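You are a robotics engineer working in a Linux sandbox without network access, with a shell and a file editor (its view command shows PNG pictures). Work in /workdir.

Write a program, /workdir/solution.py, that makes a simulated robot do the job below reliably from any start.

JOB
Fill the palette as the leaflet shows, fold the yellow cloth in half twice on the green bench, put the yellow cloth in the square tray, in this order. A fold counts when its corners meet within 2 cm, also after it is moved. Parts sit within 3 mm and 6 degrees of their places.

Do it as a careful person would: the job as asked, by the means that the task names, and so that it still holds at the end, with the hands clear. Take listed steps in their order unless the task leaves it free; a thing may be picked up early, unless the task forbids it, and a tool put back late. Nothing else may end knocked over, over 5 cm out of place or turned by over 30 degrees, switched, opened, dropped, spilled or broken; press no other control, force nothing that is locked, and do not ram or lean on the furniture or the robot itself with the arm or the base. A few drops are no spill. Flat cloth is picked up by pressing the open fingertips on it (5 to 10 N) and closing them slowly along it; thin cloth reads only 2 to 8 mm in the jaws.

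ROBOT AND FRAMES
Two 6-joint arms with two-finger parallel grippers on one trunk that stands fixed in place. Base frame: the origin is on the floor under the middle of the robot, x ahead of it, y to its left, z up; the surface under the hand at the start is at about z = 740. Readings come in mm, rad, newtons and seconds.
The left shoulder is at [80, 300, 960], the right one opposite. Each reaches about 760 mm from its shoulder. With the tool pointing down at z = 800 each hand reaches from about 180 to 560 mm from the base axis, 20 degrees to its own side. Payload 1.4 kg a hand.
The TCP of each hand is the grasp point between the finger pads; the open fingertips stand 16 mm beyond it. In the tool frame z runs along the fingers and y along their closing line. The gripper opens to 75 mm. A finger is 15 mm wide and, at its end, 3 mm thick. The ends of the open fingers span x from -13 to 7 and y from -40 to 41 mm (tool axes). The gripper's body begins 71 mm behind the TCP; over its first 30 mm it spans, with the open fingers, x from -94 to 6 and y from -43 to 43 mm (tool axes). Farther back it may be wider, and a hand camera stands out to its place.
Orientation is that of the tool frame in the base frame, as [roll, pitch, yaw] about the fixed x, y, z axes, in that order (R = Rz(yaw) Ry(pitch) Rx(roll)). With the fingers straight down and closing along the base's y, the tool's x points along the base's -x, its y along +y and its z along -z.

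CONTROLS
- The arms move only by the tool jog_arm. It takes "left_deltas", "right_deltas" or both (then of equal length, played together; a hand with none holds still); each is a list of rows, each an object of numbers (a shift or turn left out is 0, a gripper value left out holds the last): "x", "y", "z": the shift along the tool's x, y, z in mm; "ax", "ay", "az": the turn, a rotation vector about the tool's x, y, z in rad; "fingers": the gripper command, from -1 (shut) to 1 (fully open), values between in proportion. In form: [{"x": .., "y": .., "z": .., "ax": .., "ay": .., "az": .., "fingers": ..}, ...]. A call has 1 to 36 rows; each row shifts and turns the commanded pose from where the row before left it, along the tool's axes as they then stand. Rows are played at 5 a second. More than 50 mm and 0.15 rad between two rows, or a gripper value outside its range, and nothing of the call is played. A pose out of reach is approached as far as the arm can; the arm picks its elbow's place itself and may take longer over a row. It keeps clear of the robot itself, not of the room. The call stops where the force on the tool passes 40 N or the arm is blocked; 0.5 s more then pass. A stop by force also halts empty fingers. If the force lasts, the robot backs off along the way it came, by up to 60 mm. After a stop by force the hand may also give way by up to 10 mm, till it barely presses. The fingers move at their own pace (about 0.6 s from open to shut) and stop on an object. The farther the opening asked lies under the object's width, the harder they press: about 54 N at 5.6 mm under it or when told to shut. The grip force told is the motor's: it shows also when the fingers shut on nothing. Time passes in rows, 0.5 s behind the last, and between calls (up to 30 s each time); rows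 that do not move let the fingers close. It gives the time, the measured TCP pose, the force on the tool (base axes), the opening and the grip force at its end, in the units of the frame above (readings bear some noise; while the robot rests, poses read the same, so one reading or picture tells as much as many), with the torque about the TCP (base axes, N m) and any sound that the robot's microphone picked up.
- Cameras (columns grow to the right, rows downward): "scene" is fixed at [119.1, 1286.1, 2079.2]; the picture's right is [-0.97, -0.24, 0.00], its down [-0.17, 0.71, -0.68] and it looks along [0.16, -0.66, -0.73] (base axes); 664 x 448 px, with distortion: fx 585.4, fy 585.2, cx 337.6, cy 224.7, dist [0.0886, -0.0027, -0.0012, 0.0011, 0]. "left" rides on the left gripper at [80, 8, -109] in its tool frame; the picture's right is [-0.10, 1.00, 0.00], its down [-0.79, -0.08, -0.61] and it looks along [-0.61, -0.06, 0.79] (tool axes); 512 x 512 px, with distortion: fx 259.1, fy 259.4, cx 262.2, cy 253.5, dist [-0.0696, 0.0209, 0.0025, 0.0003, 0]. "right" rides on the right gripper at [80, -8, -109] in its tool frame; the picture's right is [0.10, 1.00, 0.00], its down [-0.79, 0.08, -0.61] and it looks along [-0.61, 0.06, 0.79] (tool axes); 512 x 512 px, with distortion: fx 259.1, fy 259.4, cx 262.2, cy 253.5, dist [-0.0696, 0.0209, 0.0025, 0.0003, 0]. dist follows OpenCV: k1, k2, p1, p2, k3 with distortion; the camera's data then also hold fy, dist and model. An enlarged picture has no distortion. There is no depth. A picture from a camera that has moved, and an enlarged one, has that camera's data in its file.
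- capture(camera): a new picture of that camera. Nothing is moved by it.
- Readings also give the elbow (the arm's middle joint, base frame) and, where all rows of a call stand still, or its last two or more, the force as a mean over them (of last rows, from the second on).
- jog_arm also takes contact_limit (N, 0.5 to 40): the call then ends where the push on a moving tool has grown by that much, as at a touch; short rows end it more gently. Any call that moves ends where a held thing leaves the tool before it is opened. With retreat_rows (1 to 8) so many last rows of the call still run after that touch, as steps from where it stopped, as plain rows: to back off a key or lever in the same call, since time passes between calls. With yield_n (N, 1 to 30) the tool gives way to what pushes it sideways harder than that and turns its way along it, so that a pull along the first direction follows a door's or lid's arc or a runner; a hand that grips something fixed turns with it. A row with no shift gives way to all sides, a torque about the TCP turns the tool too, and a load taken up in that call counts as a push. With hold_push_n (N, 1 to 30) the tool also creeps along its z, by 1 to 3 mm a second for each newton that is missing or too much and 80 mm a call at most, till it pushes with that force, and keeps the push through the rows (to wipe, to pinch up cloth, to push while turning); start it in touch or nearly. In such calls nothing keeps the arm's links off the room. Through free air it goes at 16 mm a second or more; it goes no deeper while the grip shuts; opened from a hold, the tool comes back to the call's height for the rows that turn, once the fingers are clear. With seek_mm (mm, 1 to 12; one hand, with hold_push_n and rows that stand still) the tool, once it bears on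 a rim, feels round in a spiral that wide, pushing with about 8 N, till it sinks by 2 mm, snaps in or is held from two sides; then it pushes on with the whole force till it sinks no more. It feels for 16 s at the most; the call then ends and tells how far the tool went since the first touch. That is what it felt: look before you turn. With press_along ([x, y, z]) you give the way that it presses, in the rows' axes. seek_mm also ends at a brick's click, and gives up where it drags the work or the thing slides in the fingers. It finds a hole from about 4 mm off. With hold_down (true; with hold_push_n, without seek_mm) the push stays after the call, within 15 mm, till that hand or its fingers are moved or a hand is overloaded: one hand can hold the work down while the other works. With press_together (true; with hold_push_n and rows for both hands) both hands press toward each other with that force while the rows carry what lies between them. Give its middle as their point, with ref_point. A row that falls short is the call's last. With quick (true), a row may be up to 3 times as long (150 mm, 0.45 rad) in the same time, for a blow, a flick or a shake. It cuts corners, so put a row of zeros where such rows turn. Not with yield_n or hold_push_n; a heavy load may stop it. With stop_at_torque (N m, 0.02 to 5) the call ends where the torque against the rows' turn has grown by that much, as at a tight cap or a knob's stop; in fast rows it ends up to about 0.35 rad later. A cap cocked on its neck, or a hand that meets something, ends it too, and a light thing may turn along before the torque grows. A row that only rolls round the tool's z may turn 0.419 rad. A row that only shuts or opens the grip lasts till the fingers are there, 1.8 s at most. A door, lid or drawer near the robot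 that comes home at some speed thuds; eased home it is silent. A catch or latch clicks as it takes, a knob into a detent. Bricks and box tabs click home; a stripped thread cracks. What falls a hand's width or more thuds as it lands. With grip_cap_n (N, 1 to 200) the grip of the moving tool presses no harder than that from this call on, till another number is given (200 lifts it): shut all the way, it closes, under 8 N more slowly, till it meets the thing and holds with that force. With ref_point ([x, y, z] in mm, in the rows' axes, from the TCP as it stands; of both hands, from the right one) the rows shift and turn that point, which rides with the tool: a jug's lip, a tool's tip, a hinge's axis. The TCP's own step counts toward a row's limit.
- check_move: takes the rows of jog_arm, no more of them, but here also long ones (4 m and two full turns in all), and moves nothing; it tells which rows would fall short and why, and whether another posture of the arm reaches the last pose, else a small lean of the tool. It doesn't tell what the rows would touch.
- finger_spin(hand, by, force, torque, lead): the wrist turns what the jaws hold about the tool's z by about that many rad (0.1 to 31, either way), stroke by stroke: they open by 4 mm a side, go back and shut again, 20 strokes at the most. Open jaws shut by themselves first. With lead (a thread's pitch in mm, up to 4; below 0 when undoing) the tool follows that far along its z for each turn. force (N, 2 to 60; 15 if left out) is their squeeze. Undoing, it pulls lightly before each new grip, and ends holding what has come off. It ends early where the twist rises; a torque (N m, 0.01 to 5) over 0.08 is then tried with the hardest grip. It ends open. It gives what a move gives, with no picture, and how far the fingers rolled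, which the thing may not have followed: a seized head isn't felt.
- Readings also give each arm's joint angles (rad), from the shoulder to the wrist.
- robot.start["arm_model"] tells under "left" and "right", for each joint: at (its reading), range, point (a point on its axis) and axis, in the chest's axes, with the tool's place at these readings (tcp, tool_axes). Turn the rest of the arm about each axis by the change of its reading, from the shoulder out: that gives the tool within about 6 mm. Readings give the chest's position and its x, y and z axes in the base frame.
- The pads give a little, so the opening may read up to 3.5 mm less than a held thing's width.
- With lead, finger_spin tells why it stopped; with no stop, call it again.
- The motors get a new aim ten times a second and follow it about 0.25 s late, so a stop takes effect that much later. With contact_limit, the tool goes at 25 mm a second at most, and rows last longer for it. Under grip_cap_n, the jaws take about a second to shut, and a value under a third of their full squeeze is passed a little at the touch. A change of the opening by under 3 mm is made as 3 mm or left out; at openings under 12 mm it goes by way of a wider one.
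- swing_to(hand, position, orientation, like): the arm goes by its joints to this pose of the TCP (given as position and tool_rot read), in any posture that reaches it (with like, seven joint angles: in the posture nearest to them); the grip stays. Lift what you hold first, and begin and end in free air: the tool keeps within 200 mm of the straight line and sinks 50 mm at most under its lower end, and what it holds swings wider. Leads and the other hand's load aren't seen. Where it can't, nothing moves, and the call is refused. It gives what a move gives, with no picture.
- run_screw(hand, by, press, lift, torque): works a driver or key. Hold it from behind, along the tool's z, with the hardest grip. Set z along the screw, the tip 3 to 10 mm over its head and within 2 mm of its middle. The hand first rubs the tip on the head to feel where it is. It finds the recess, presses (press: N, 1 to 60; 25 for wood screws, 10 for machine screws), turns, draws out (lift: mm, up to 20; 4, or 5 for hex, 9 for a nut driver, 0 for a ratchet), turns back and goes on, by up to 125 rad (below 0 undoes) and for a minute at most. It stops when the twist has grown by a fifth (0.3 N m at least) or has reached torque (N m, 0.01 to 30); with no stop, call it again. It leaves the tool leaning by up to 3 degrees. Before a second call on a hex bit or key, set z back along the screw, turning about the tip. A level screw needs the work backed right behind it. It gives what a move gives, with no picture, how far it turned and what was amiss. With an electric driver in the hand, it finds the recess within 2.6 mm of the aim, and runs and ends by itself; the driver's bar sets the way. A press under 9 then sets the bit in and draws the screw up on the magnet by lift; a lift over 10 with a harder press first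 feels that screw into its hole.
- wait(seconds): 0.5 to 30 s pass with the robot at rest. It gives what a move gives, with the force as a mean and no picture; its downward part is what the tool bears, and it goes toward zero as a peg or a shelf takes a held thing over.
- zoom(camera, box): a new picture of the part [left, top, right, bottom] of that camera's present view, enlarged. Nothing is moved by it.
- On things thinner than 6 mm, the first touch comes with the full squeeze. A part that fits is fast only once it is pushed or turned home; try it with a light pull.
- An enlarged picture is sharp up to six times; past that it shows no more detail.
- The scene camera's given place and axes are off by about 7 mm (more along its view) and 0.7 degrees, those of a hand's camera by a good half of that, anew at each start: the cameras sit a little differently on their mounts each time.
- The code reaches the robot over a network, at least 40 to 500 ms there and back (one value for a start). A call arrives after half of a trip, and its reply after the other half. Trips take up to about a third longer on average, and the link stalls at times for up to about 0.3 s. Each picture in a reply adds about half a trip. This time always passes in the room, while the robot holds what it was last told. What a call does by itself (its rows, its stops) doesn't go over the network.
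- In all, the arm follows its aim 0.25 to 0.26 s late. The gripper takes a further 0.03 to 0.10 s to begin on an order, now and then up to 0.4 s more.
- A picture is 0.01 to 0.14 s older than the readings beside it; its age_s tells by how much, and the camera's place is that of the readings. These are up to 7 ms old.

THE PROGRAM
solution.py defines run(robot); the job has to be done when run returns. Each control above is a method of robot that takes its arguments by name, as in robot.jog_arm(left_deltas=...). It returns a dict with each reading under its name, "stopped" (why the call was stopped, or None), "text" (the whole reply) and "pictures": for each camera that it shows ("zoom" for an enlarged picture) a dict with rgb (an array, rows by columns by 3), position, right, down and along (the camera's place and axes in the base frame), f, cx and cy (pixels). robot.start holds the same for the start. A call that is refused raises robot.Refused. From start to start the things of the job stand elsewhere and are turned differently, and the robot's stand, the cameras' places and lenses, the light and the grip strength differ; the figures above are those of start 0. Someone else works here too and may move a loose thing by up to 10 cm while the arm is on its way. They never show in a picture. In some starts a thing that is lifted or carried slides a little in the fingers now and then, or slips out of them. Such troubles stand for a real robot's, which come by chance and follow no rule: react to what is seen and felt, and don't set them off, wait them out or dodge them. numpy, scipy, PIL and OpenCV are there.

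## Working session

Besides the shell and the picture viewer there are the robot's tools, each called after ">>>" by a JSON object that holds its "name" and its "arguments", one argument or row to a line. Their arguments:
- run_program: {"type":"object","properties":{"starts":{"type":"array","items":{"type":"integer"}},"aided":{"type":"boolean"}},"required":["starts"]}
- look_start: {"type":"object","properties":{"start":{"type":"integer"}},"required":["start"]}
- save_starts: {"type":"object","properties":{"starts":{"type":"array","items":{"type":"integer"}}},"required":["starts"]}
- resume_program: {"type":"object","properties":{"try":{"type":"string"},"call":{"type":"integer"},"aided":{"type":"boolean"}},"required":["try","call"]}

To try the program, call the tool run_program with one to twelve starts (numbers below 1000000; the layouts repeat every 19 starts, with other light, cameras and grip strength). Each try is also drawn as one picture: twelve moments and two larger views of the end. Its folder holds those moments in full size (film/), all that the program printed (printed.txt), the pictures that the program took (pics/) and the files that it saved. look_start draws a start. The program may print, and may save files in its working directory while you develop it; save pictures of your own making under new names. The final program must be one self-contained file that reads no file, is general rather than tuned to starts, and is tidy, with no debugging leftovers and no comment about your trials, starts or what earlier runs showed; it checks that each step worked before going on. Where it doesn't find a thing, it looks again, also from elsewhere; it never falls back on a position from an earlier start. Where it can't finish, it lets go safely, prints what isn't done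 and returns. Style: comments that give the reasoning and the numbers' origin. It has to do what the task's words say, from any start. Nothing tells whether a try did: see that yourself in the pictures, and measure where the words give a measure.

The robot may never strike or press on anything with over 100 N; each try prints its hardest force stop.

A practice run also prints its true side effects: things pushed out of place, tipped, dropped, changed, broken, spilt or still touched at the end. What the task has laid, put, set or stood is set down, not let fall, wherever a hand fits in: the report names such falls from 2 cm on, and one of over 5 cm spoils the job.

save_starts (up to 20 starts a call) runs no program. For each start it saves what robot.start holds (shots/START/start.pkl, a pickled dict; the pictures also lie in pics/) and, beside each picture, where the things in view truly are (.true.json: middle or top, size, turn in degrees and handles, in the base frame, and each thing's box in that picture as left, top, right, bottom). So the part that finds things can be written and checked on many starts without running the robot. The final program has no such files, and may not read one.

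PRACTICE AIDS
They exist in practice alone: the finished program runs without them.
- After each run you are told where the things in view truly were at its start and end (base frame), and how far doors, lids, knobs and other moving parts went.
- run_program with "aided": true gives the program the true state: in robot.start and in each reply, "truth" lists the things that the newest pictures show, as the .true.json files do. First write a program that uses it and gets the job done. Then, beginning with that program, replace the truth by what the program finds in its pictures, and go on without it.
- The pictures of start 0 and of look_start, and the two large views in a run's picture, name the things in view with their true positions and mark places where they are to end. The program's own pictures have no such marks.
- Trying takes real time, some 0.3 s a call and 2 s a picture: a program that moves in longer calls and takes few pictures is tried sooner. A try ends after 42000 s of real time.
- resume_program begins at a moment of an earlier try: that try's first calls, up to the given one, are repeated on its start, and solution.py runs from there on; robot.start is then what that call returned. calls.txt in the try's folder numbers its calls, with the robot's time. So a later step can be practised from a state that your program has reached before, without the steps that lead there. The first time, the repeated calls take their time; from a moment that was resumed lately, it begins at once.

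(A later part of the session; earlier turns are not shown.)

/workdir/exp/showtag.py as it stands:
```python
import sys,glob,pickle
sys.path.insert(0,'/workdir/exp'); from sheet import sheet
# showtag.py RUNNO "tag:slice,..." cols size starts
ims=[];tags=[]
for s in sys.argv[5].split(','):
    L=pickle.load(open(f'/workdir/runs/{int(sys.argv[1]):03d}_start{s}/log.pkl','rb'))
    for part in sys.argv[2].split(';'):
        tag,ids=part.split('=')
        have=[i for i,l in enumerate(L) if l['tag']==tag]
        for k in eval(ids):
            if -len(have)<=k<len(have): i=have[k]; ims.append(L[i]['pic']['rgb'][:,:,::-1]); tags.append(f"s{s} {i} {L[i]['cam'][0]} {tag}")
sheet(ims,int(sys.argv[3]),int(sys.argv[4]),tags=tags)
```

```bash
cd /workdir; for s in 17 10 16 14 6 9 2; do echo "== $s"; awk '/^FOLD1/{b=""} {b=b"\n"$0} END{print b}' runs/044_start$s/notes.txt | sed 's/np.float64//g; s/array//g' | grep -v "doubt" | cut -c1-200 | head -22; done
```

```text
== 17

FOLD1 L1 [282, 161, 742] 2-1 [18, -2, 1] | L4 [285, -146, 745] 3-4 [10, 3, 5] d [18, 12] top 767.0 log 53
  rim left [ 418.  -150.3  740. ] [-0.4  0.2  6. ] log 53
  PLOUGH 34 slid [14.8 -6.7  3.1] w 4.8 lean 0.65 0.01 [[5, -12, 0], [6, -10, 0], [16, -19, -4], [20, -21, -3]]
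  lift L1 [291, 139, 742] 2-1 [17, -4, 1] | L4 [306, -168, 759] 3-4 [15, 12, 14] d [17, 24] top 802.0 log 54
== 10

FOLD1 L1 [304, 216, 741] 2-1 [12, -7, 10] | L4 [284, -98, 741] 3-4 [-8, 13, 0] d [17, 15] top 757.0 log 71
  rim left [ 410.2 -115.2  740. ] [-4.   6.8  6. ] log 71
  PLOUGH 34 slid [12.  -0.8  0.5] w 2.4 lean 0.4 -0.11 [[11, -25, 0], [24, -26, 0], [5, -28, 3], [10, -23, 0]]
  lift L1 [315, 190, 741] 2-1 [10, -6, 10] | L4 [322, -124, 757] 3-4 [-38, 32, 29] d [15, 58] top 806.0 log 72
   corner [ 283.9 -139.4  777.9] true [ 325. -124.  752.] [284. -91. 786.] site [ 356.8 -108.5  741.5] entry [384.9 -97.4 750.4] left [417.9 -83.2 796.7] log 72
  slid L1 [314, 190, 741] 2-1 [11, -6, 10] | L4 [346, -112, 741] 3-4 [-55, 12, 34] d [16, 66] top 803.0 log 74
   tips [ 7.  -1.2 -1.9]
  gripped w 0.0 L1 [314, 190, 741] 2-1 [11, -6, 10] | L4 [334, -120, 741] 3-4 [-43, 17, 34] d [16, 57] top 803.0 log 75
   held [[57, 5, -30], [18, -26, -2]] tips [357.9 -94.2 748.3]
== 16

FOLD1 L1 [278, 184, 743] 2-1 [6, 2, 3] | L4 [289, -126, 741] 3-4 [7, 3, 9] d [7, 12] top 761.0 log 66
  rim left [ 425.1 -126.7  740. ] [ 1.7 -0.9  6. ] log 66
  PLOUGH 34 slid [13.1 -4.6  2.9] w 6.6 lean 0.55 0.04 [[6, -14, 0], [6, -14, -1], [14, -16, -3], [17, -17, 0]]
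  lift L1 [285, 167, 743] 2-1 [6, 2, 2] | L4 [334, -133, 741] 3-4 [-8, 3, 32] d [7, 33] top 806.0 log 67
   corner [ 332.5 -131.8  741.5] true [ 335. -134.  741.] [ 336. -128.  760.] site [ 364.  -115.8  741.5] entry [387.9 -99.  741.5] left [ 429.9 -106.5  798. ] log 67
  slid L1 [285, 165, 742] 2-1 [7, 1, 3] | L4 [362, -111, 741] 3-4 [14, 99, 16] d [8, 101] top 799.0 log 69
   tips [13.6  3.4  2.2]
  gripped w 2.1 L1 [284, 159, 742] 2-1 [6, 2, 3] | L4 [351, -113, 756] 3-4 [8, 95, -3] d [7, 95] top 800.0 log 70
   held [[15, 66, 64], [10, -4, 0]] tips [ 363.8 -100.7  748.2]
   aside 35 apart 78 lower [275.7 189.9 740. ]
  up L1 [284, 159, 742] 2-1 [6, 2, 3] | L4 [346, -92, 811] 3-4 [10, 81, -62] d [7, 102] top 825.0 log 71
   held [[18, 24, 98], [10, -4, -1]]
  close L1 [284, 159, 743] 2 [6, 3, 3] 3 [129, -68, 0] 4 [24, -55, 97] max 146 top 855.0 log 73
   held [[-60, -34, 119], [12, -6, -2]] seen [284.7 160.7 744. ]
  over L1 [283, 159, 743] 2 [6, 3, 3] 3 [129, -63, 0] 4 [22, -25, 28] max 144 top 785.0 log 74
   tips [([400.7, 140.2, 761.3]), ([320.5, 143.4, 757.1])] held [[-82, -52, 51], [12, -7, -3]]
  left off L1 [282, 159, 743] 2 [6, 3, 3] 3 [130, -64, 0] 4 [23, -24, 27] max 145 top 785.0 log 76
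  open L1 [282, 159, 741] 2 [6, 3, 2] 3 [130, -64, 2] 4 [15, -7, 18] max 145 top 774.0 log 76
SEEN L1 [282, 159, 741] 2 [6, 3, 2] 3 [130, -64, 2] 4 [15, -7, 18] max 145 top 774.0 log 83
  area 0.25 True [150.3 167.1 150.3 167.1] call 390 log 83 t 647.8
FOLD2 L1 [282, 159, 741] 2 [6, 3, 2] 3 [130, -64, 2] 4 [15, -7, 18] max 145 top 774.0 log 83
== 14

FOLD1 L1 [283, 211, 744] 2-1 [5, 2, 11] | L4 [284, -99, 741] 3-4 [3, 3, 3] d [12, 5] top 759.0 log 64
  rim left [ 405.3 -108.4  740. ] [-0.9  3.5  6. ] log 64
  PLOUGH 34 slid [10.9 -1.9  6.1] w 1.9 lean 0.35 -0.03 [[5, -7, 0], [14, -11, 0], [-5, -9, -3], [5, -7, 0]]
  lift L1 [289, 199, 744] 2-1 [5, 2, 11] | L4 [330, -102, 741] 3-4 [-10, 2, 0] d [12, 10] top 811.0 log 65
== 6

FOLD1 L1 [275, 161, 741] 2-1 [11, -2, 2] | L4 [285, -149, 741] 3-4 [12, -1, 6] d [11, 13] top 759.0 log 40
  rim left [ 421.8 -150.1  740. ] [-2.3  1.3  6. ] log 40
  PLOUGH 34 slid [ 9.9 -4.9  3.8] w 1.8 lean 0.65 0.03 [[4, -12, 2], [8, -16, -1], [9, -15, 0], [7, -11, 0]]
  lift L1 [282, 150, 741] 2-1 [8, -3, 4] | L4 [290, -162, 742] 3-4 [22, 85, 60] d [9, 106] top 807.0 log 41
   corner [ 287.5 -162.5  741.5] true [ 290. -162.  742.] [352. -54. 744.] site [ 330.8 -163.3  741.5] entry [ 359.8 -163.3  741.5] left [ 426.  -128.9  800.1] log 41
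  slid L1 [282, 150, 741] 2-1 [8, -3, 4] | L4 [290, -162, 742] 3-4 [76, 119, 2] d [9, 141] top 808.0 log 43
   tips [39.4  7.   4.6]
  gripped w 0.0 L1 [282, 150, 741] 2-1 [8, -3, 4] | L4 [290, -162, 742] 3-4 [77, 118, 7] d [9, 141] top 808.0 log 44
   held [[-14, 90, 87], [48, -3, 1]] tips [ 339.4 -156.2  743.3]
== 9

FOLD1 L1 [279, 176, 741] 2-1 [16, 2, 5] | L4 [278, -135, 741] 3-4 [17, 5, 4] d [17, 18] top 760.0 log 40
  rim left [ 406.6 -140.   740. ] [-0.7  2.3  6. ] log 40
  PLOUGH 34 slid [16.  -6.7  3.4] w 1.6 lean 0.55 -0.01 [[6, -17, 0], [9, -21, 0], [13, -20, 0], [6, -15, 0]]
  lift L1 [285, 161, 741] 2-1 [16, 0, 6] | L4 [288, -153, 741] 3-4 [32, 7, 3] d [17, 33] top 803.0 log 41
   corner [ 286.4 -152.   741.5] true [ 288. -153.  741.] [ 320. -146.  744.] site [ 324.2 -151.2  741.5] entry [ 351.9 -151.4  741.5] left [ 416.6 -120.   800. ] log 41
  slid L1 [285, 161, 741] 2-1 [16, 0, 6] | L4 [286, -123, 741] 3-4 [33, -3, 3] d [17, 33] top 804.0 log 43
   tips [8.8 2.7 7.6]
  call 204 jog_arm stopped in row 4 (right hand): the held thing left the tool; the commanded pose is now the measured one [('stopped in row 4 (right hand)', 'the held thing left the tool; the command
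  gripped w 0.0 L1 [285, 161, 741] 2-1 [16, 0, 6] | L4 [289, -110, 741] 3-4 [33, -4, 3] d [17, 33] top 803.0 log 44
   held [[10, 13, 32], [43, 14, 28]] tips [ 327.1 -135.2  748.6]
== 2

FOLD1 L1 [281, 193, 741] 2-1 [8, -1, 25] | L4 [279, -118, 741] 3-4 [4, 8, 2] d [26, 9] top 766.0 log 65
  rim left [ 404. -124.  740.] [0.5 1.2 6. ] log 65
  PLOUGH 34 slid [ 9.  -0.9  1.8] w 8.2 lean 0.45 0.0 [[10, -20, 0], [29, -22, 0], [23, -21, 0], [13, -19, -2]]
  lift L1 [291, 170, 741] 2-1 [10, -1, 23] | L4 [314, -145, 741] 3-4 [-13, 10, 0] d [25, 16] top 800.0 log 66
   corner [ 304.5 -134.5  741.5] true [ 314. -145.  741.] [ 301. -135.  741.] site [ 337.7 -142.6  741.5] entry [ 367.1 -134.   741.5] left [407.2 -99.5 799.5] log 66
  slid L1 [291, 170, 741] 2-1 [10, -1, 23] | L4 [311, -144, 748] 3-4 [-3, 9, -5] d [25, 11] top 799.0 log 68
   tips [5.5 2.6 1.2]
  gripped w 2.1 L1 [290, 168, 741] 2-1 [11, -1, 23] | L4 [311, -144, 755] 3-4 [-12, 8, -14] d [26, 20] top 799.0 log 69
   held [[38, -11, 7], [22, -8, -5]] tips [ 337.  -127.8  748.4]
   aside 34 apart 87 lower [278. 202. 740.]
  up L1 [290, 168, 741] 2-1 [11, 0, 23] | L4 [310, -122, 810] 3-4 [-12, 9, -6] d [25, 16] top 818.0 log 70
   held [[34, -8, 2], [20, -12, -5]]
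  close L1 [290, 168, 741] 2 [11, -1, 24] 3 [66, -59, 2] 4 [2, -64, 97] max 116 top 843.0 log 72
   held [[-11, -16, 105], [22, -10, -5]] seen [289.4 167.4 744. ]
  over L1 [289, 170, 741] 2 [13, 4, 19] 3 [72, -56, 2] 4 [12, -36, 28] max 91 top 781.0 log 73
   tips [([409.9, 142.7, 761.1]), ([324.2, 147.4, 757.3])] held [[-31, -35, 37], [19, -12, -3]]
  left off L1 [289, 171, 741] 2 [13, 3, 19] 3 [72, -57, 2] 4 [12, -37, 28] max 92 top 780.0 log 75
  open L1 [290, 170, 741] 2 [10, 6, 17] 3 [71, -56, 2] 4 [6, -14, 18] max 90 top 775.0 log 75
SEEN L1 [290, 170, 741] 2 [10, 6, 17] 3 [71, -56, 2] 4 [6, -14, 19] max 90 top 775.0 log 82
  area 0.27 True [164. 160. 164. 160.] call 376 log 82 t 515.4
FOLD2 L1 [290, 170, 741] 2 [10, 6, 17] 3 [71, -56, 2] 4 [6, -14, 19] max 90 top 775.0 log 82
```

```bash
cd /workdir; python3 exp/showtag.py 44 "fold2=range(0,5)" 5 300 17,10,14,6,9
```

```text
(no output)
```

View /workdir/v/a.png

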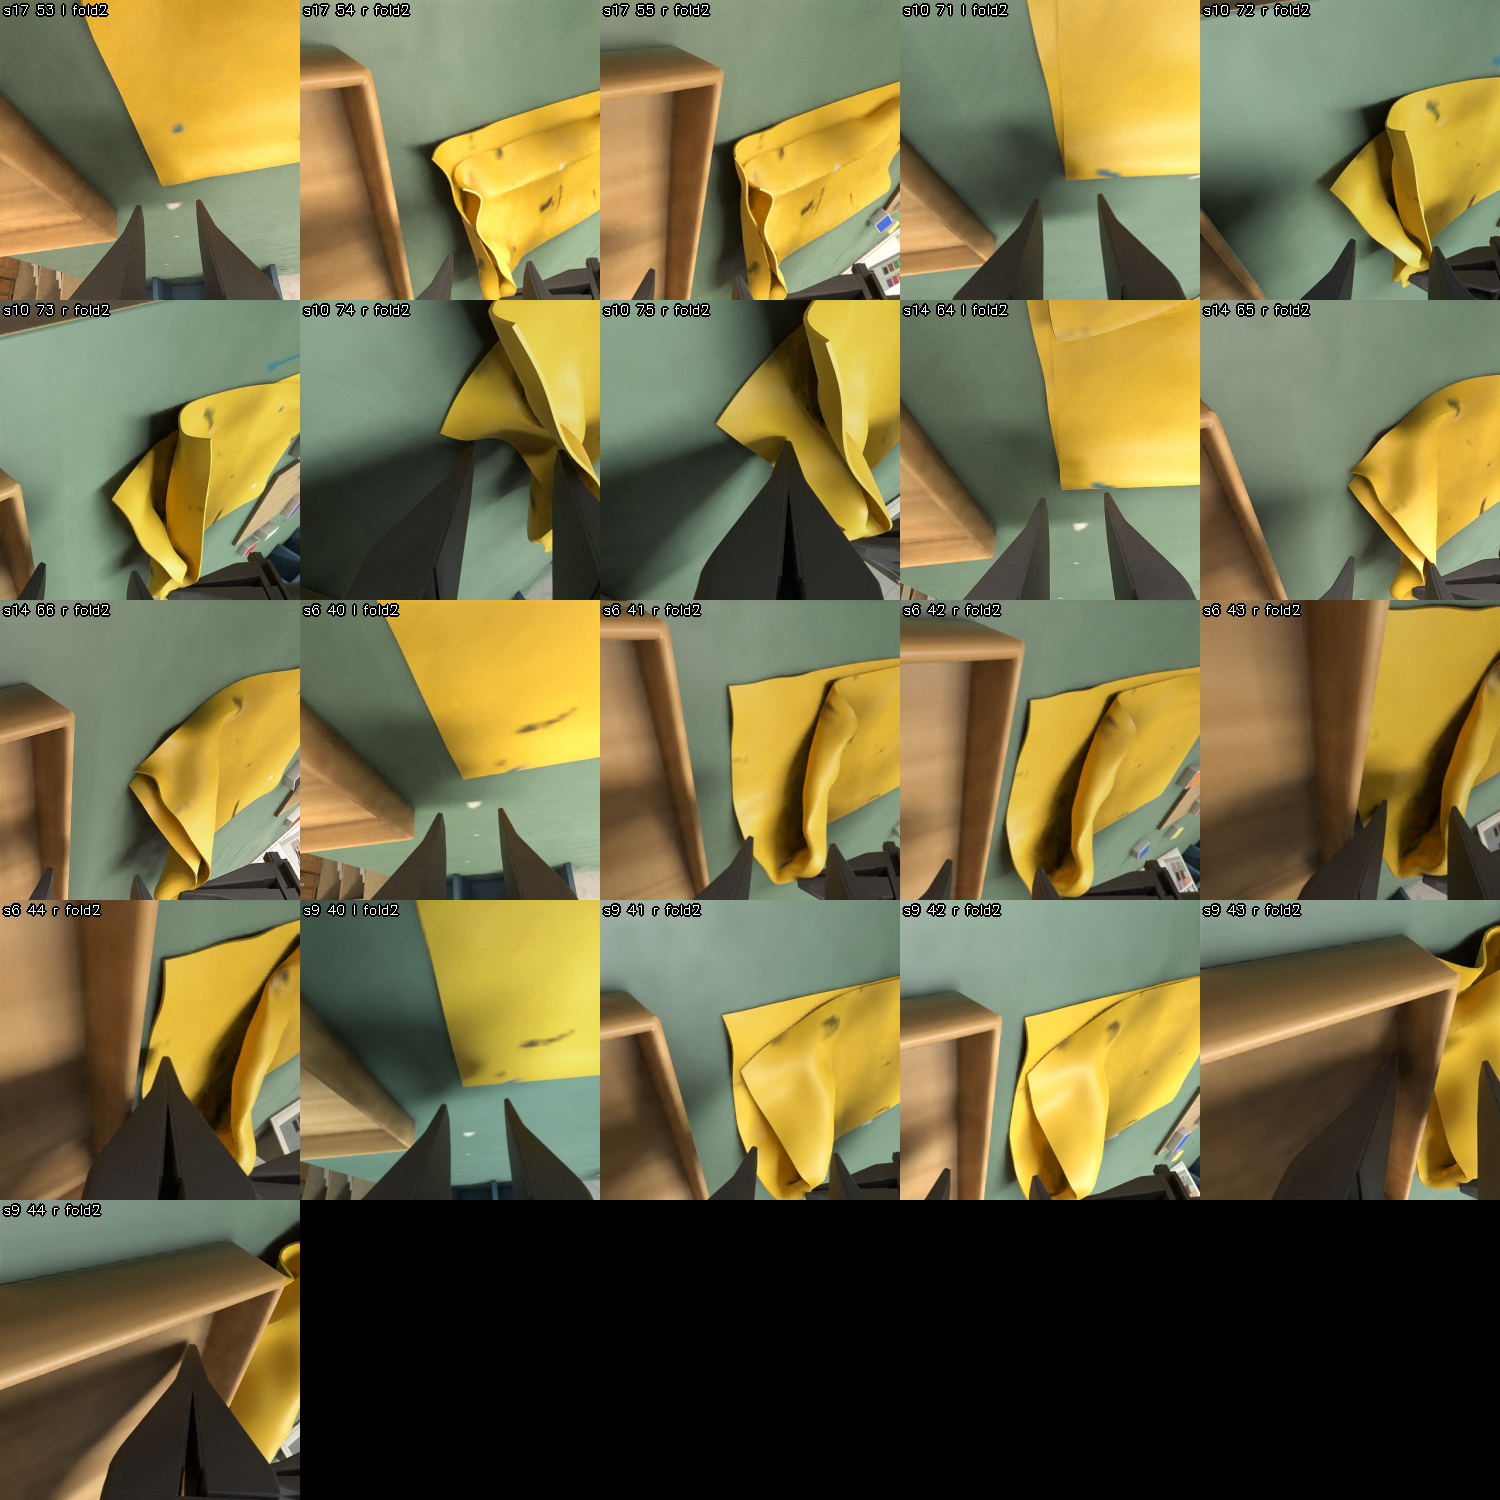

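```bash
cd /workdir; for r in 034 035 036; do for f in runs/${r}_start*; do if grep -q PLOUGH $f/notes.txt; then echo "== $f"; grep -h -e FOLD1 -e PLOUGH -e raised -e "  up" -e "  lift" -e FOLD2 -e "^TRAY" -e "  over L1.*max" $f/notes.txt | sed 's/np.float64//g; s/array//g' | cut -c1-150; fi; done; done | head -120; ls runs/*/trials.txt 2>/dev/null | head -30
```

```text
== runs/034_start0
FOLD1 [[266, 163, 746], [286, -129, 743], [286, -127, 741], [286, 184, 752]] d [  3  30 291 293 311 313] 0.48 759.0
  PLOUGH 40 slid [5.3 2.4 6.3] w 2.4 lean 0.2 0.04 [[-10, -14, 0], [12, -16, -2], [8, -7, 0], [-4, -13, 0]] held [[59, 268, 32], [25, -25, 13], [29, -
  lifted [[256, 149, 746], [302, -120, 764], [293, -119, 744], [282, 171, 752]] d [ 22  35 271 273 290 292] 0.48 767.0
  PLOUGH 38 slid [-3.8 16.9  1.8] w 2.4 lean 0.3 0.04 [[3, 5, 0], [2, 0, 2], [3, 0, -3], [7, 2, 0]] held [[108, 257, 91], [93, -10, 18], [92, -13, 44]
  lifted [[259, 154, 746], [304, -119, 766], [296, -119, 741], [289, 173, 752]] d [ 26  36 276 277 292 293] 0.45 768.0
  up [[259, 154, 746], [302, -98, 807], [317, -132, 745], [289, 173, 752]] d [ 36  72 263 277 292 306] 0.44 816.0
FOLD2 [[255, 155, 744], [251, 141, 751], [293, 41, 775], [287, 174, 749]] d [ 16  38  49 111 124 136] 0.29 777.0
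== runs/034_start13
FOLD1 [[253, 201, 742], [263, -101, 741], [280, -106, 744], [280, 207, 741]] d [ 18  28 302 308 308 313] 0.52 756.0
  PLOUGH 40 slid [2.1 6.8 2.4] w 3.3 lean 0.0 0.03 [[-4, -11, 0], [29, -5, 30], [20, 16, 18], [-5, -12, 0]] held [[54, 277, 50], [20, -13, -14], [11, 
  lifted [[249, 190, 742], [296, -62, 779], [298, -59, 761], [275, 195, 741]] d [ 18  26 254 256 259 261] 0.48 779.0
  PLOUGH 38 slid [-4.6 16.3 -0.2] w 3.3 lean 0.3 0.03 [[5, 1, 2], [0, 1, 0], [0, 0, 0], [6, -1, 0]] held [[102, 264, 94], [91, 21, 9], [82, 20, 26], [
  lifted [[254, 191, 744], [296, -61, 779], [298, -59, 760], [281, 194, 741]] d [ 19  27 254 254 258 258] 0.45 779.0
  up [[254, 191, 744], [283, -37, 821], [295, -37, 805], [281, 194, 741]] d [ 20  27 240 240 242 244] 0.42 830.0
FOLD2 [[255, 195, 741], [246, 209, 748], [268, 194, 746], [281, 195, 741]] d [14 14 18 26 27 38] 0.28 761.0
  PLOUGH 46 slid [ 4.3 29.3  1.3] w 7.7 lean 0.0 0.07 [[-19, -14, -2], [-23, -19, 0], [-18, -14, -2], [-16, -5, 0]] held [[98, 89, 30], [111, 102, 27]
  lifted [[238, 176, 744], [225, 187, 747], [241, 163, 747], [265, 181, 741]] d [14 17 28 29 31 41] 0.26 771.0
TRAY [[277, -222, 748], [270, -219, 752], [275, -253, 751], [305, -222, 746]] d [ 9 28 31 34 36 43] 0.29 767.0
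== runs/034_start19
FOLD1 [[255, 162, 742], [272, -143, 741], [281, -137, 741], [283, 170, 753]] d [ 11  31 300 305 307 313] 0.51 758.0
  PLOUGH 40 slid [4.  1.8 7. ] w 2.2 lean 0.25 0.06 [[-4, -14, 2], [19, -11, 0], [10, -10, 0], [-2, -12, 0]] held [[64, 278, 30], [33, -24, 11], [32, 
  lifted [[251, 148, 744], [295, -129, 770], [292, -137, 749], [281, 157, 753]] d [ 23  33 282 287 288 294] 0.5 770.0
  PLOUGH 38 slid [-2.3 15.6  0.2] w 3.1 lean 0.3 0.06 [[5, 1, 3], [0, 0, 0], [0, 0, -2], [5, -1, 0]] held [[113, 267, 93], [108, -3, 18], [105, -15, 3
  lifted [[256, 149, 746], [296, -129, 770], [293, -138, 745], [286, 156, 753]] d [ 27  32 282 286 289 294] 0.47 770.0
  up [[255, 148, 747], [288, -99, 803], [313, -147, 758], [286, 156, 753]] d [ 33  70 255 260 301 304] 0.45 822.0
FOLD2 [[248, 147, 741], [259, 155, 757], [346, 22, 753], [279, 158, 746]] d [ 21  23  33 152 159 159] 0.28 774.0
== runs/034_start2
FOLD1 [[295, 176, 747], [277, -134, 742], [275, -133, 741], [275, 172, 756]] d [  2  22 305 306 310 311] 0.47 769.0
  PLOUGH 40 slid [ 7.8 -1.1  8.2] w 2.5 lean 0.3 0.05 [[-7, -21, -2], [13, -20, 0], [9, -14, 0], [-6, -13, -4]] held [[37, 283, 33], [42, -24, 5], [48
  lifted [[288, 156, 745], [313, -128, 767], [285, -132, 750], [268, 159, 751]] d [ 21  33 286 288 291 291] 0.44 774.0
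  PLOUGH 38 slid [-2.3 13.6  2.3] w 4.2 lean 0.3 0.05 [[7, -2, 0], [0, 0, 0], [0, 0, 0], [8, 0, 0]] held [[70, 268, 84], [84, -6, 16], [105, -11, 41],
  lifted [[295, 155, 745], [313, -128, 765], [284, -131, 748], [276, 161, 751]] d [ 21  34 284 286 292 292] 0.42 773.0
  up [[294, 155, 745], [312, -106, 808], [292, -141, 760], [275, 160, 751]] d [ 21  63 269 275 296 302] 0.4 815.0
FOLD2 [[288, 153, 744], [290, 161, 774], [285, 83, 760], [267, 158, 742]] d [22 31 40 72 79 79] 0.24 782.0
  PLOUGH 46 slid [ 1.3 23.2  2.7] w 7.6 lean 0.0 0.21 [[5, 11, -1], [5, 11, -1], [2, 13, 1], [6, 12, -1]] held [[57, 115, 38], [54, 128, 9], [77, 54, 
  lifted [[294, 165, 743], [298, 172, 773], [287, 96, 761], [274, 171, 741]] d [21 31 40 72 78 79] 0.21 776.0
TRAY [[318, -241, 751], [329, -242, 777], [302, -310, 763], [314, -229, 751]] d [13 28 33 72 74 83] 0.24 779.0
== runs/034_start21
FOLD1 [[259, 168, 744], [280, -135, 741], [273, -126, 741], [277, 181, 744]] d [ 11  22 294 304 307 316] 0.51 757.0
  PLOUGH 40 slid [10.8  5.8  8.3] w 1.8 lean 0.25 0.06 [[-1, -4, 0], [16, 1, 15], [4, -8, 0], [-1, -4, 0]] held [[58, 289, 37], [28, -7, -1], [51, -7,
  lifted [[258, 164, 744], [298, -99, 772], [274, -122, 741], [276, 177, 744]] d [ 22  45 267 278 286 299] 0.49 772.0
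  PLOUGH 38 slid [-2.7 13.3 -0.6] w 4.2 lean 0.3 0.06 [[4, 0, 0], [0, 0, 0], [0, 0, 2], [5, 0, 0]] held [[100, 274, 94], [101, 18, 18], [117, -7, 50],
  lifted [[262, 165, 744], [298, -99, 772], [274, -122, 743], [281, 177, 744]] d [ 22  44 268 278 287 299] 0.47 772.0
  up [[262, 165, 744], [295, -72, 809], [289, -133, 746], [281, 177, 744]] d [ 22  88 248 258 299 310] 0.44 814.0
FOLD2 [[261, 163, 741], [261, 169, 749], [286, 68, 746], [280, 176, 742]] d [ 10  21  23  98 104 108] 0.25 775.0
== runs/034_start28
FOLD1 [[252, 165, 742], [273, -143, 742], [277, -140, 741], [269, 170, 741]] d [  5  18 306 309 310 313] 0.51 756.0
  PLOUGH 40 slid [4.6 0.  8.6] w 8.6 lean 0.3 0.07 [[-17, -25, -4], [26, -9, 25], [10, -9, 0], [-3, -12, 0]] held [[81, 273, 29], [19, -17, -11], [39,
  lifted [[235, 140, 738], [298, -109, 775], [289, -140, 745], [266, 158, 741]] d [ 36  44 259 271 285 299] 0.5 775.0
  PLOUGH 38 slid [-0.3 12.2  0.9] w 8.4 lean 0.3 0.07 [[0, -1, 1], [0, 0, 0], [0, 0, 0], [3, -1, 0]] held [[127, 263, 102], [101, 21, 15], [104, -13, 
  lifted [[235, 139, 739], [298, -109, 775], [289, -140, 745], [269, 157, 741]] d [ 39  44 258 270 284 298] 0.48 775.0
  up [[235, 139, 739], [296, -97, 805], [305, -150, 749], [269, 157, 741]] d [ 39  78 253 263 298 309] 0.46 817.0
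FOLD2 [[233, 133, 741], [242, 129, 751], [243, 99, 753], [267, 154, 741]] d [14 30 37 37 40 61] 0.29 764.0
  PLOUGH 46 slid [ 2.  26.6  0.5] w 9.9 lean 0.0 0.17 [[-9, -12, -2], [-10, -11, 1], [-3, -12, 1], [-12, -7, 0]] held [[113, 99, 35], [105, 97, 21], [
  lifted [[223, 123, 737], [232, 120, 752], [238, 85, 756], [255, 148, 741]] d [18 36 38 41 45 67] 0.27 775.0
TRAY [[310, -205, 748], [310, -224, 754], [297, -262, 758], [349, -199, 757]] d [20 40 40 46 59 82] 0.3 770.0
== runs/034_start4
FOLD1 [[270, 113, 768], [261, -189, 741], [279, -192, 741], [274, 120, 741]] d [ 18  28 303 306 309 312] 0.5 768.0
  PLOUGH 40 slid [18.2 -2.3  8.8] w 2.5 lean 0.35 -0.75 [[-18, -25, -16], [27, -14, 0], [24, 0, 11], [-2, -24, 0]] held [[232, 160, -61], [19, -27, 12
  lifted [[252, 88, 752], [307, -192, 762], [315, -171, 762], [272, 96, 741]] d [ 22  24 267 271 286 291] 0.48 771.0
  PLOUGH 38 slid [-0.5 14.  -3.4] w 4.2 lean 0.3 0.0 [[6, -1, -1], [1, 0, 2], [0, 0, 0], [7, -3, 0]] held [[119, 270, 88], [88, -2, 15], [79, 17, 19],
  lifted [[258, 87, 751], [308, -192, 764], [315, -171, 761], [279, 93, 741]] d [ 22  24 264 267 284 287] 0.45 771.0
  up [[258, 88, 751], [303, -160, 811], [317, -147, 798], [279, 93, 741]] d [ 23  24 247 250 259 264] 0.41 823.0
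FOLD2 [[255, 103, 751], [253, 102, 754], [275, 97, 752], [274, 104, 741]] d [ 4 13 21 21 23 25] 0.27 768.0
  PLOUGH 46 slid [ 1.6 24.1 -3.5] w 4.2 lean 0.0 0.07 [[3, 10, -2], [3, 8, -2], [5, 5, -2], [5, 9, -2]] held [[71, 120, 19], [72, 124, 18], [58, 112, 
  PLOUGH 52 slid [ 2.3 26.3 -3.7] w 4.5 lean 0.0 0.07 [[-14, -9, -4], [-15, -11, -4], [-9, -9, -3], [-12, -7, -1]] held [[85, 91, 17], [86, 94, 15], [
== runs/034_start6
FOLD1 [[250, 172, 741], [267, -132, 741], [276, -128, 741], [279, 181, 741]] d [ 10  30 301 304 309 313] 0.52 757.0
  PLOUGH 40 slid [2.4 1.5 6.6] w 2.2 lean 0.1 0.05 [[-8, -16, 0], [4, -2, 2], [6, -6, 0], [-3, -10, 0]] held [[51, 277, 43], [32, -12, 15], [22, -12, 
  lifted [[242, 156, 741], [276, -114, 764], [279, -127, 741], [276, 170, 741]] d [ 27  37 273 285 285 297] 0.52 766.0
  PLOUGH 38 slid [-1.9 18.  -2.3] w 2.6 lean 0.3 0.05 [[7, 0, 0], [-1, 0, 0], [-1, 0, 0], [7, -1, 0]] held [[115, 261, 101], [120, 0, 29], [111, -17, 
  lifted [[249, 156, 741], [275, -113, 764], [279, -128, 741], [283, 169, 741]] d [ 28  36 271 283 286 297] 0.49 771.0
  up [[249, 156, 741], [267, -87, 792], [307, -133, 741], [283, 169, 741]] d [ 36  79 249 262 295 303] 0.46 822.0
FOLD2 [[248, 155, 741], [249, 163, 751], [318, 33, 758], [283, 169, 741]] d [ 13  36  38 141 142 147] 0.29 775.0
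== runs/034_start7
FOLD1 [[314, 179, 743], [268, -105, 741], [279, -125, 741], [293, 173, 758]] d [ 23  26 280 288 299 306] 0.45 767.0
  PLOUGH 40 slid [4.2 3.1 6.1] w 2.5 lean 0.1 0.0 [[-2, -13, 0], [33, -26, 0], [28, -10, 0], [-4, -10, 1]] held [[26, 276, 46], [33, -19, 15], [27, -2
  lifted [[312, 166, 743], [321, -104, 755], [289, -134, 747], [290, 163, 759]] d [ 27  45 269 270 297 301] 0.45 769.0
  PLOUGH 38 slid [-3.5 14.9  3.7] w 3.5 lean 0.3 0.0 [[5, -2, 0], [1, 0, 1], [3, -2, -6], [4, -2, 0]] held [[59, 263, 87], [68, 2, 26], [93, -32, 45],
  lifted [[317, 164, 743], [322, -104, 756], [292, -136, 741], [294, 161, 759]] d [ 28  46 266 268 298 301] 0.41 770.0
  up [[317, 164, 743], [319, -86, 803], [317, -134, 756], [294, 161, 759]] d [ 28  67 252 257 296 298] 0.39 809.0
FOLD2 [[312, 167, 743], [289, 175, 766], [309, 114, 755], [292, 159, 759]] d [18 27 33 48 54 65] 0.24 778.0
  PLOUGH 46 slid [ 1.9 24.5  0.2] w 8.2 lean 0.0 0.09 [[-1, 1, 0], [-5, 1, -8], [2, 0, 0], [-4, 0, -2]] held [[55, 107, 34], [82, 120, 21], [61, 56, 1
  lifted [[312, 168, 743], [285, 175, 758], [310, 113, 756], [289, 158, 758]] d [17 29 32 50 57 67] 0.21 780.0
TRAY [[319, -240, 749], [294, -235, 773], [307, -304, 760], [299, -248, 763]] d [17 26 35 57 66 71] 0.24 783.0
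== runs/034_start9
FOLD1 [[274, 177, 749], [276, -119, 742], [277, -123, 741], [294, 186, 749]] d [  4  22 296 300 306 310] 0.49 758.0
  PLOUGH 40 slid [ 6.7 -0.9  7.6] w 2.8 lean 0.2 0.01 [[-17, -24, -5], [17, -23, -1], [7, -10, 2], [-1, -13, 5]] held [[76, 271, 25], [39, -23, 11], [
  lifted [[257, 153, 744], [299, -111, 774], [286, -127, 747], [293, 173, 754]] d [ 34  42 269 282 285 300] 0.48 774.0
  PLOUGH 38 slid [-0.7 13.2  2.5] w 8.4 lean 0.3 0.01 [[1, 1, 1], [0, 0, 0], [2, -1, -3], [1, -1, 0]] held [[128, 258, 100], [109, 2, 19], [111, -19, 
  lifted [[259, 154, 744], [299, -110, 774], [288, -129, 744], [294, 173, 754]] d [ 37  41 269 284 284 302] 0.46 774.0
  up [[258, 154, 746], [295, -87, 805], [310, -135, 746], [294, 173, 754]] d [ 41  78 251 265 294 309] 0.45 808.0
FOLD2 [[256, 144, 748], [253, 134, 751], [321, -12, 768], [290, 168, 754]] d [ 11  42  50 162 170 183] 0.3 776.0
FOLD1 L1 [294, 186, 749] 2-1 [-20, -9, 0] | L4 [277, -123, 741] 3-4 [-1, 4, 1]
== runs/036_start0
FOLD1 L1 [286, 179, 748] 2-1 [-9, -5, 3] | L4 [287, -126, 741] 3-4 [1, 5, 2] d [11, 5] top 762.0 log 38
  PLOUGH 40 slid [ 3.9 -0.4  5.3] w 3.1 lean 0.1 -0.03 [[-19, -17, -3], [-2, -8, 1], [5, 14, 6], [1, -9, 4]] held [[64, 265, 45], [22, -17, 12], [17, 
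  raised False w 3.1 L1 [287, 170, 752] 2-1 [-29, -13, -4] | L4 [292, -112, 747] 3-4 [-6, -17, -2] d [32, 18] top 762.0 log 43
  PLOUGH 44 slid [ 1.6 -3.7  5.3] w 8.0 lean 0.15 -0.03 [[-7, -15, 0], [20, -19, 13], [7, 0, 7], [-6, -14, -2]] held [[72, 261, 44], [11, -26, 0], [11
  raised True w 8.0 L1 [281, 157, 751] 2-1 [-30, -15, -3] | L4 [296, -127, 756] 3-4 [-2, -24, -1] d [34, 24] top 767.0 log 49
  lifted L1 [282, 164, 750] 2-1 [-30, -16, 1] | L4 [293, -91, 759] 3-4 [10, 0, 21] d [34, 23] top 780.0 log 50
  PLOUGH 38 slid [-5.1 15.8  1.1] w 2.8 lean 0.3 -0.03 [[4, 4, 0], [0, 0, 0], [0, 0, 0], [5, 3, -2]] held [[115, 253, 92], [83, 21, 6], [87, 17, 30], 
  lifted L1 [287, 167, 748] 2-1 [-30, -15, 3] | L4 [292, -91, 759] 3-4 [11, 0, 21] d [34, 24] top 780.0 log 51
  up L1 [287, 167, 748] 2-1 [-31, -14, 3] | L4 [294, -81, 799] 3-4 [9, -2, 22] d [34, 24] top 822.0 log 51
  over L1 [286, 167, 748] 2 [-30, -14, 3] 3 [-10, -44, 51] 4 [-14, -46, 25] max 68 top 799.0 log 53
FOLD2 L1 [286, 167, 746] 2 [-31, -13, 3] 3 [-44, -28, 8] 4 [-23, -41, 14] max 53 top 767.0 log 56
  PLOUGH 46 slid [ 3.5 28.8  0.8] w 3.8 lean 0.0 0.0 [[-7, -3, 0], [-17, -20, 2], [-13, -13, -4], [-19, -3, -1]] held [[71, 108, 38], [116, 72, 19], [
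== runs/036_start19
FOLD1 L1 [301, 167, 741] 2-1 [-31, 6, 5] | L4 [279, -126, 741] 3-4 [1, 1, 2] d [32, 2] top 761.0 log 39
  PLOUGH 40 slid [ 3.5 -8.2  6.3] w 11.2 lean 0.15 0.0 [[-7, -14, -1], [6, -16, 0], [7, -15, 0], [-3, -9, 0]] held [[61, 281, 50], [30, -15, 11], [31,
  raised False w 2.8 L1 [298, 156, 741] 2-1 [-37, -1, 4] | L4 [282, -129, 741] 3-4 [2, -5, 4] d [37, 7] top 761.0 log 44
  PLOUGH 44 slid [ 2.6 -9.6  6.1] w 11.8 lean 0.1 0.0 [[-2, -2, -2], [3, -16, 4], [3, -11, 1], [-1, -5, 0]] held [[49, 278, 53], [20, -19, 9], [24, -1
  raised False w 2.2 L1 [297, 152, 741] 2-1 [-40, -1, 3] | L4 [274, -115, 741] 3-4 [9, -26, 9] d [40, 29] top 769.0 log 50
== runs/036_start25
FOLD1 L1 [285, 164, 748] 2-1 [-4, -2, 1] | L4 [293, -141, 743] 3-4 [7, 2, 3] d [5, 8] top 759.0 log 38
  PLOUGH 40 slid [  3.1 -11.7  12.8] w 12.2 lean 0.35 0.02 [[-8, -20, -4], [7, -17, 13], [4, -14, -1], [-1, -15, 2]] held [[82, 281, 35], [33, -12, -5
  raised False w 2.2 L1 [286, 146, 751] 2-1 [-20, -10, -9] | L4 [294, -156, 742] 3-4 [18, 12, 40] d [24, 45] top 782.0 log 43
  PLOUGH 44 slid [ 5.2 -8.7 10.3] w 12.9 lean 0.4 0.02 [[-2, -8, 0], [9, -11, 21], [18, -15, 4], [-2, -8, 0]] held [[92, 274, 26], [25, -16, -14], [35
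  raised False w 5.5 L1 [282, 134, 750] 2-1 [-20, -10, -8] | L4 [311, -173, 741] 3-4 [4, 6, 30] d [24, 31] top 771.0 log 49
runs/020_start13/trials.txt
runs/020_start14/trials.txt
runs/020_start17/trials.txt
runs/020_start19/trials.txt
runs/020_start2/trials.txt
runs/020_start3/trials.txt
runs/020_start9/trials.txt
runs/021_start0/trials.txt
runs/021_start13/trials.txt
runs/021_start14/trials.txt
runs/021_start16/trials.txt
runs/021_start17/trials.txt
runs/021_start19/trials.txt
runs/021_start2/trials.txt
runs/021_start21/trials.txt
runs/021_start3/trials.txt
runs/021_start9/trials.txt
runs/022_start0/trials.txt
runs/022_start13/trials.txt
runs/022_start14/trials.txt
runs/022_start16/trials.txt
runs/022_start17/trials.txt
runs/022_start19/trials.txt
runs/022_start2/trials.txt
runs/022_start21/trials.txt
runs/022_start3/trials.txt
runs/022_start9/trials.txt
runs/023_start0/trials.txt
runs/023_start10/trials.txt
runs/023_start13/trials.txt
```

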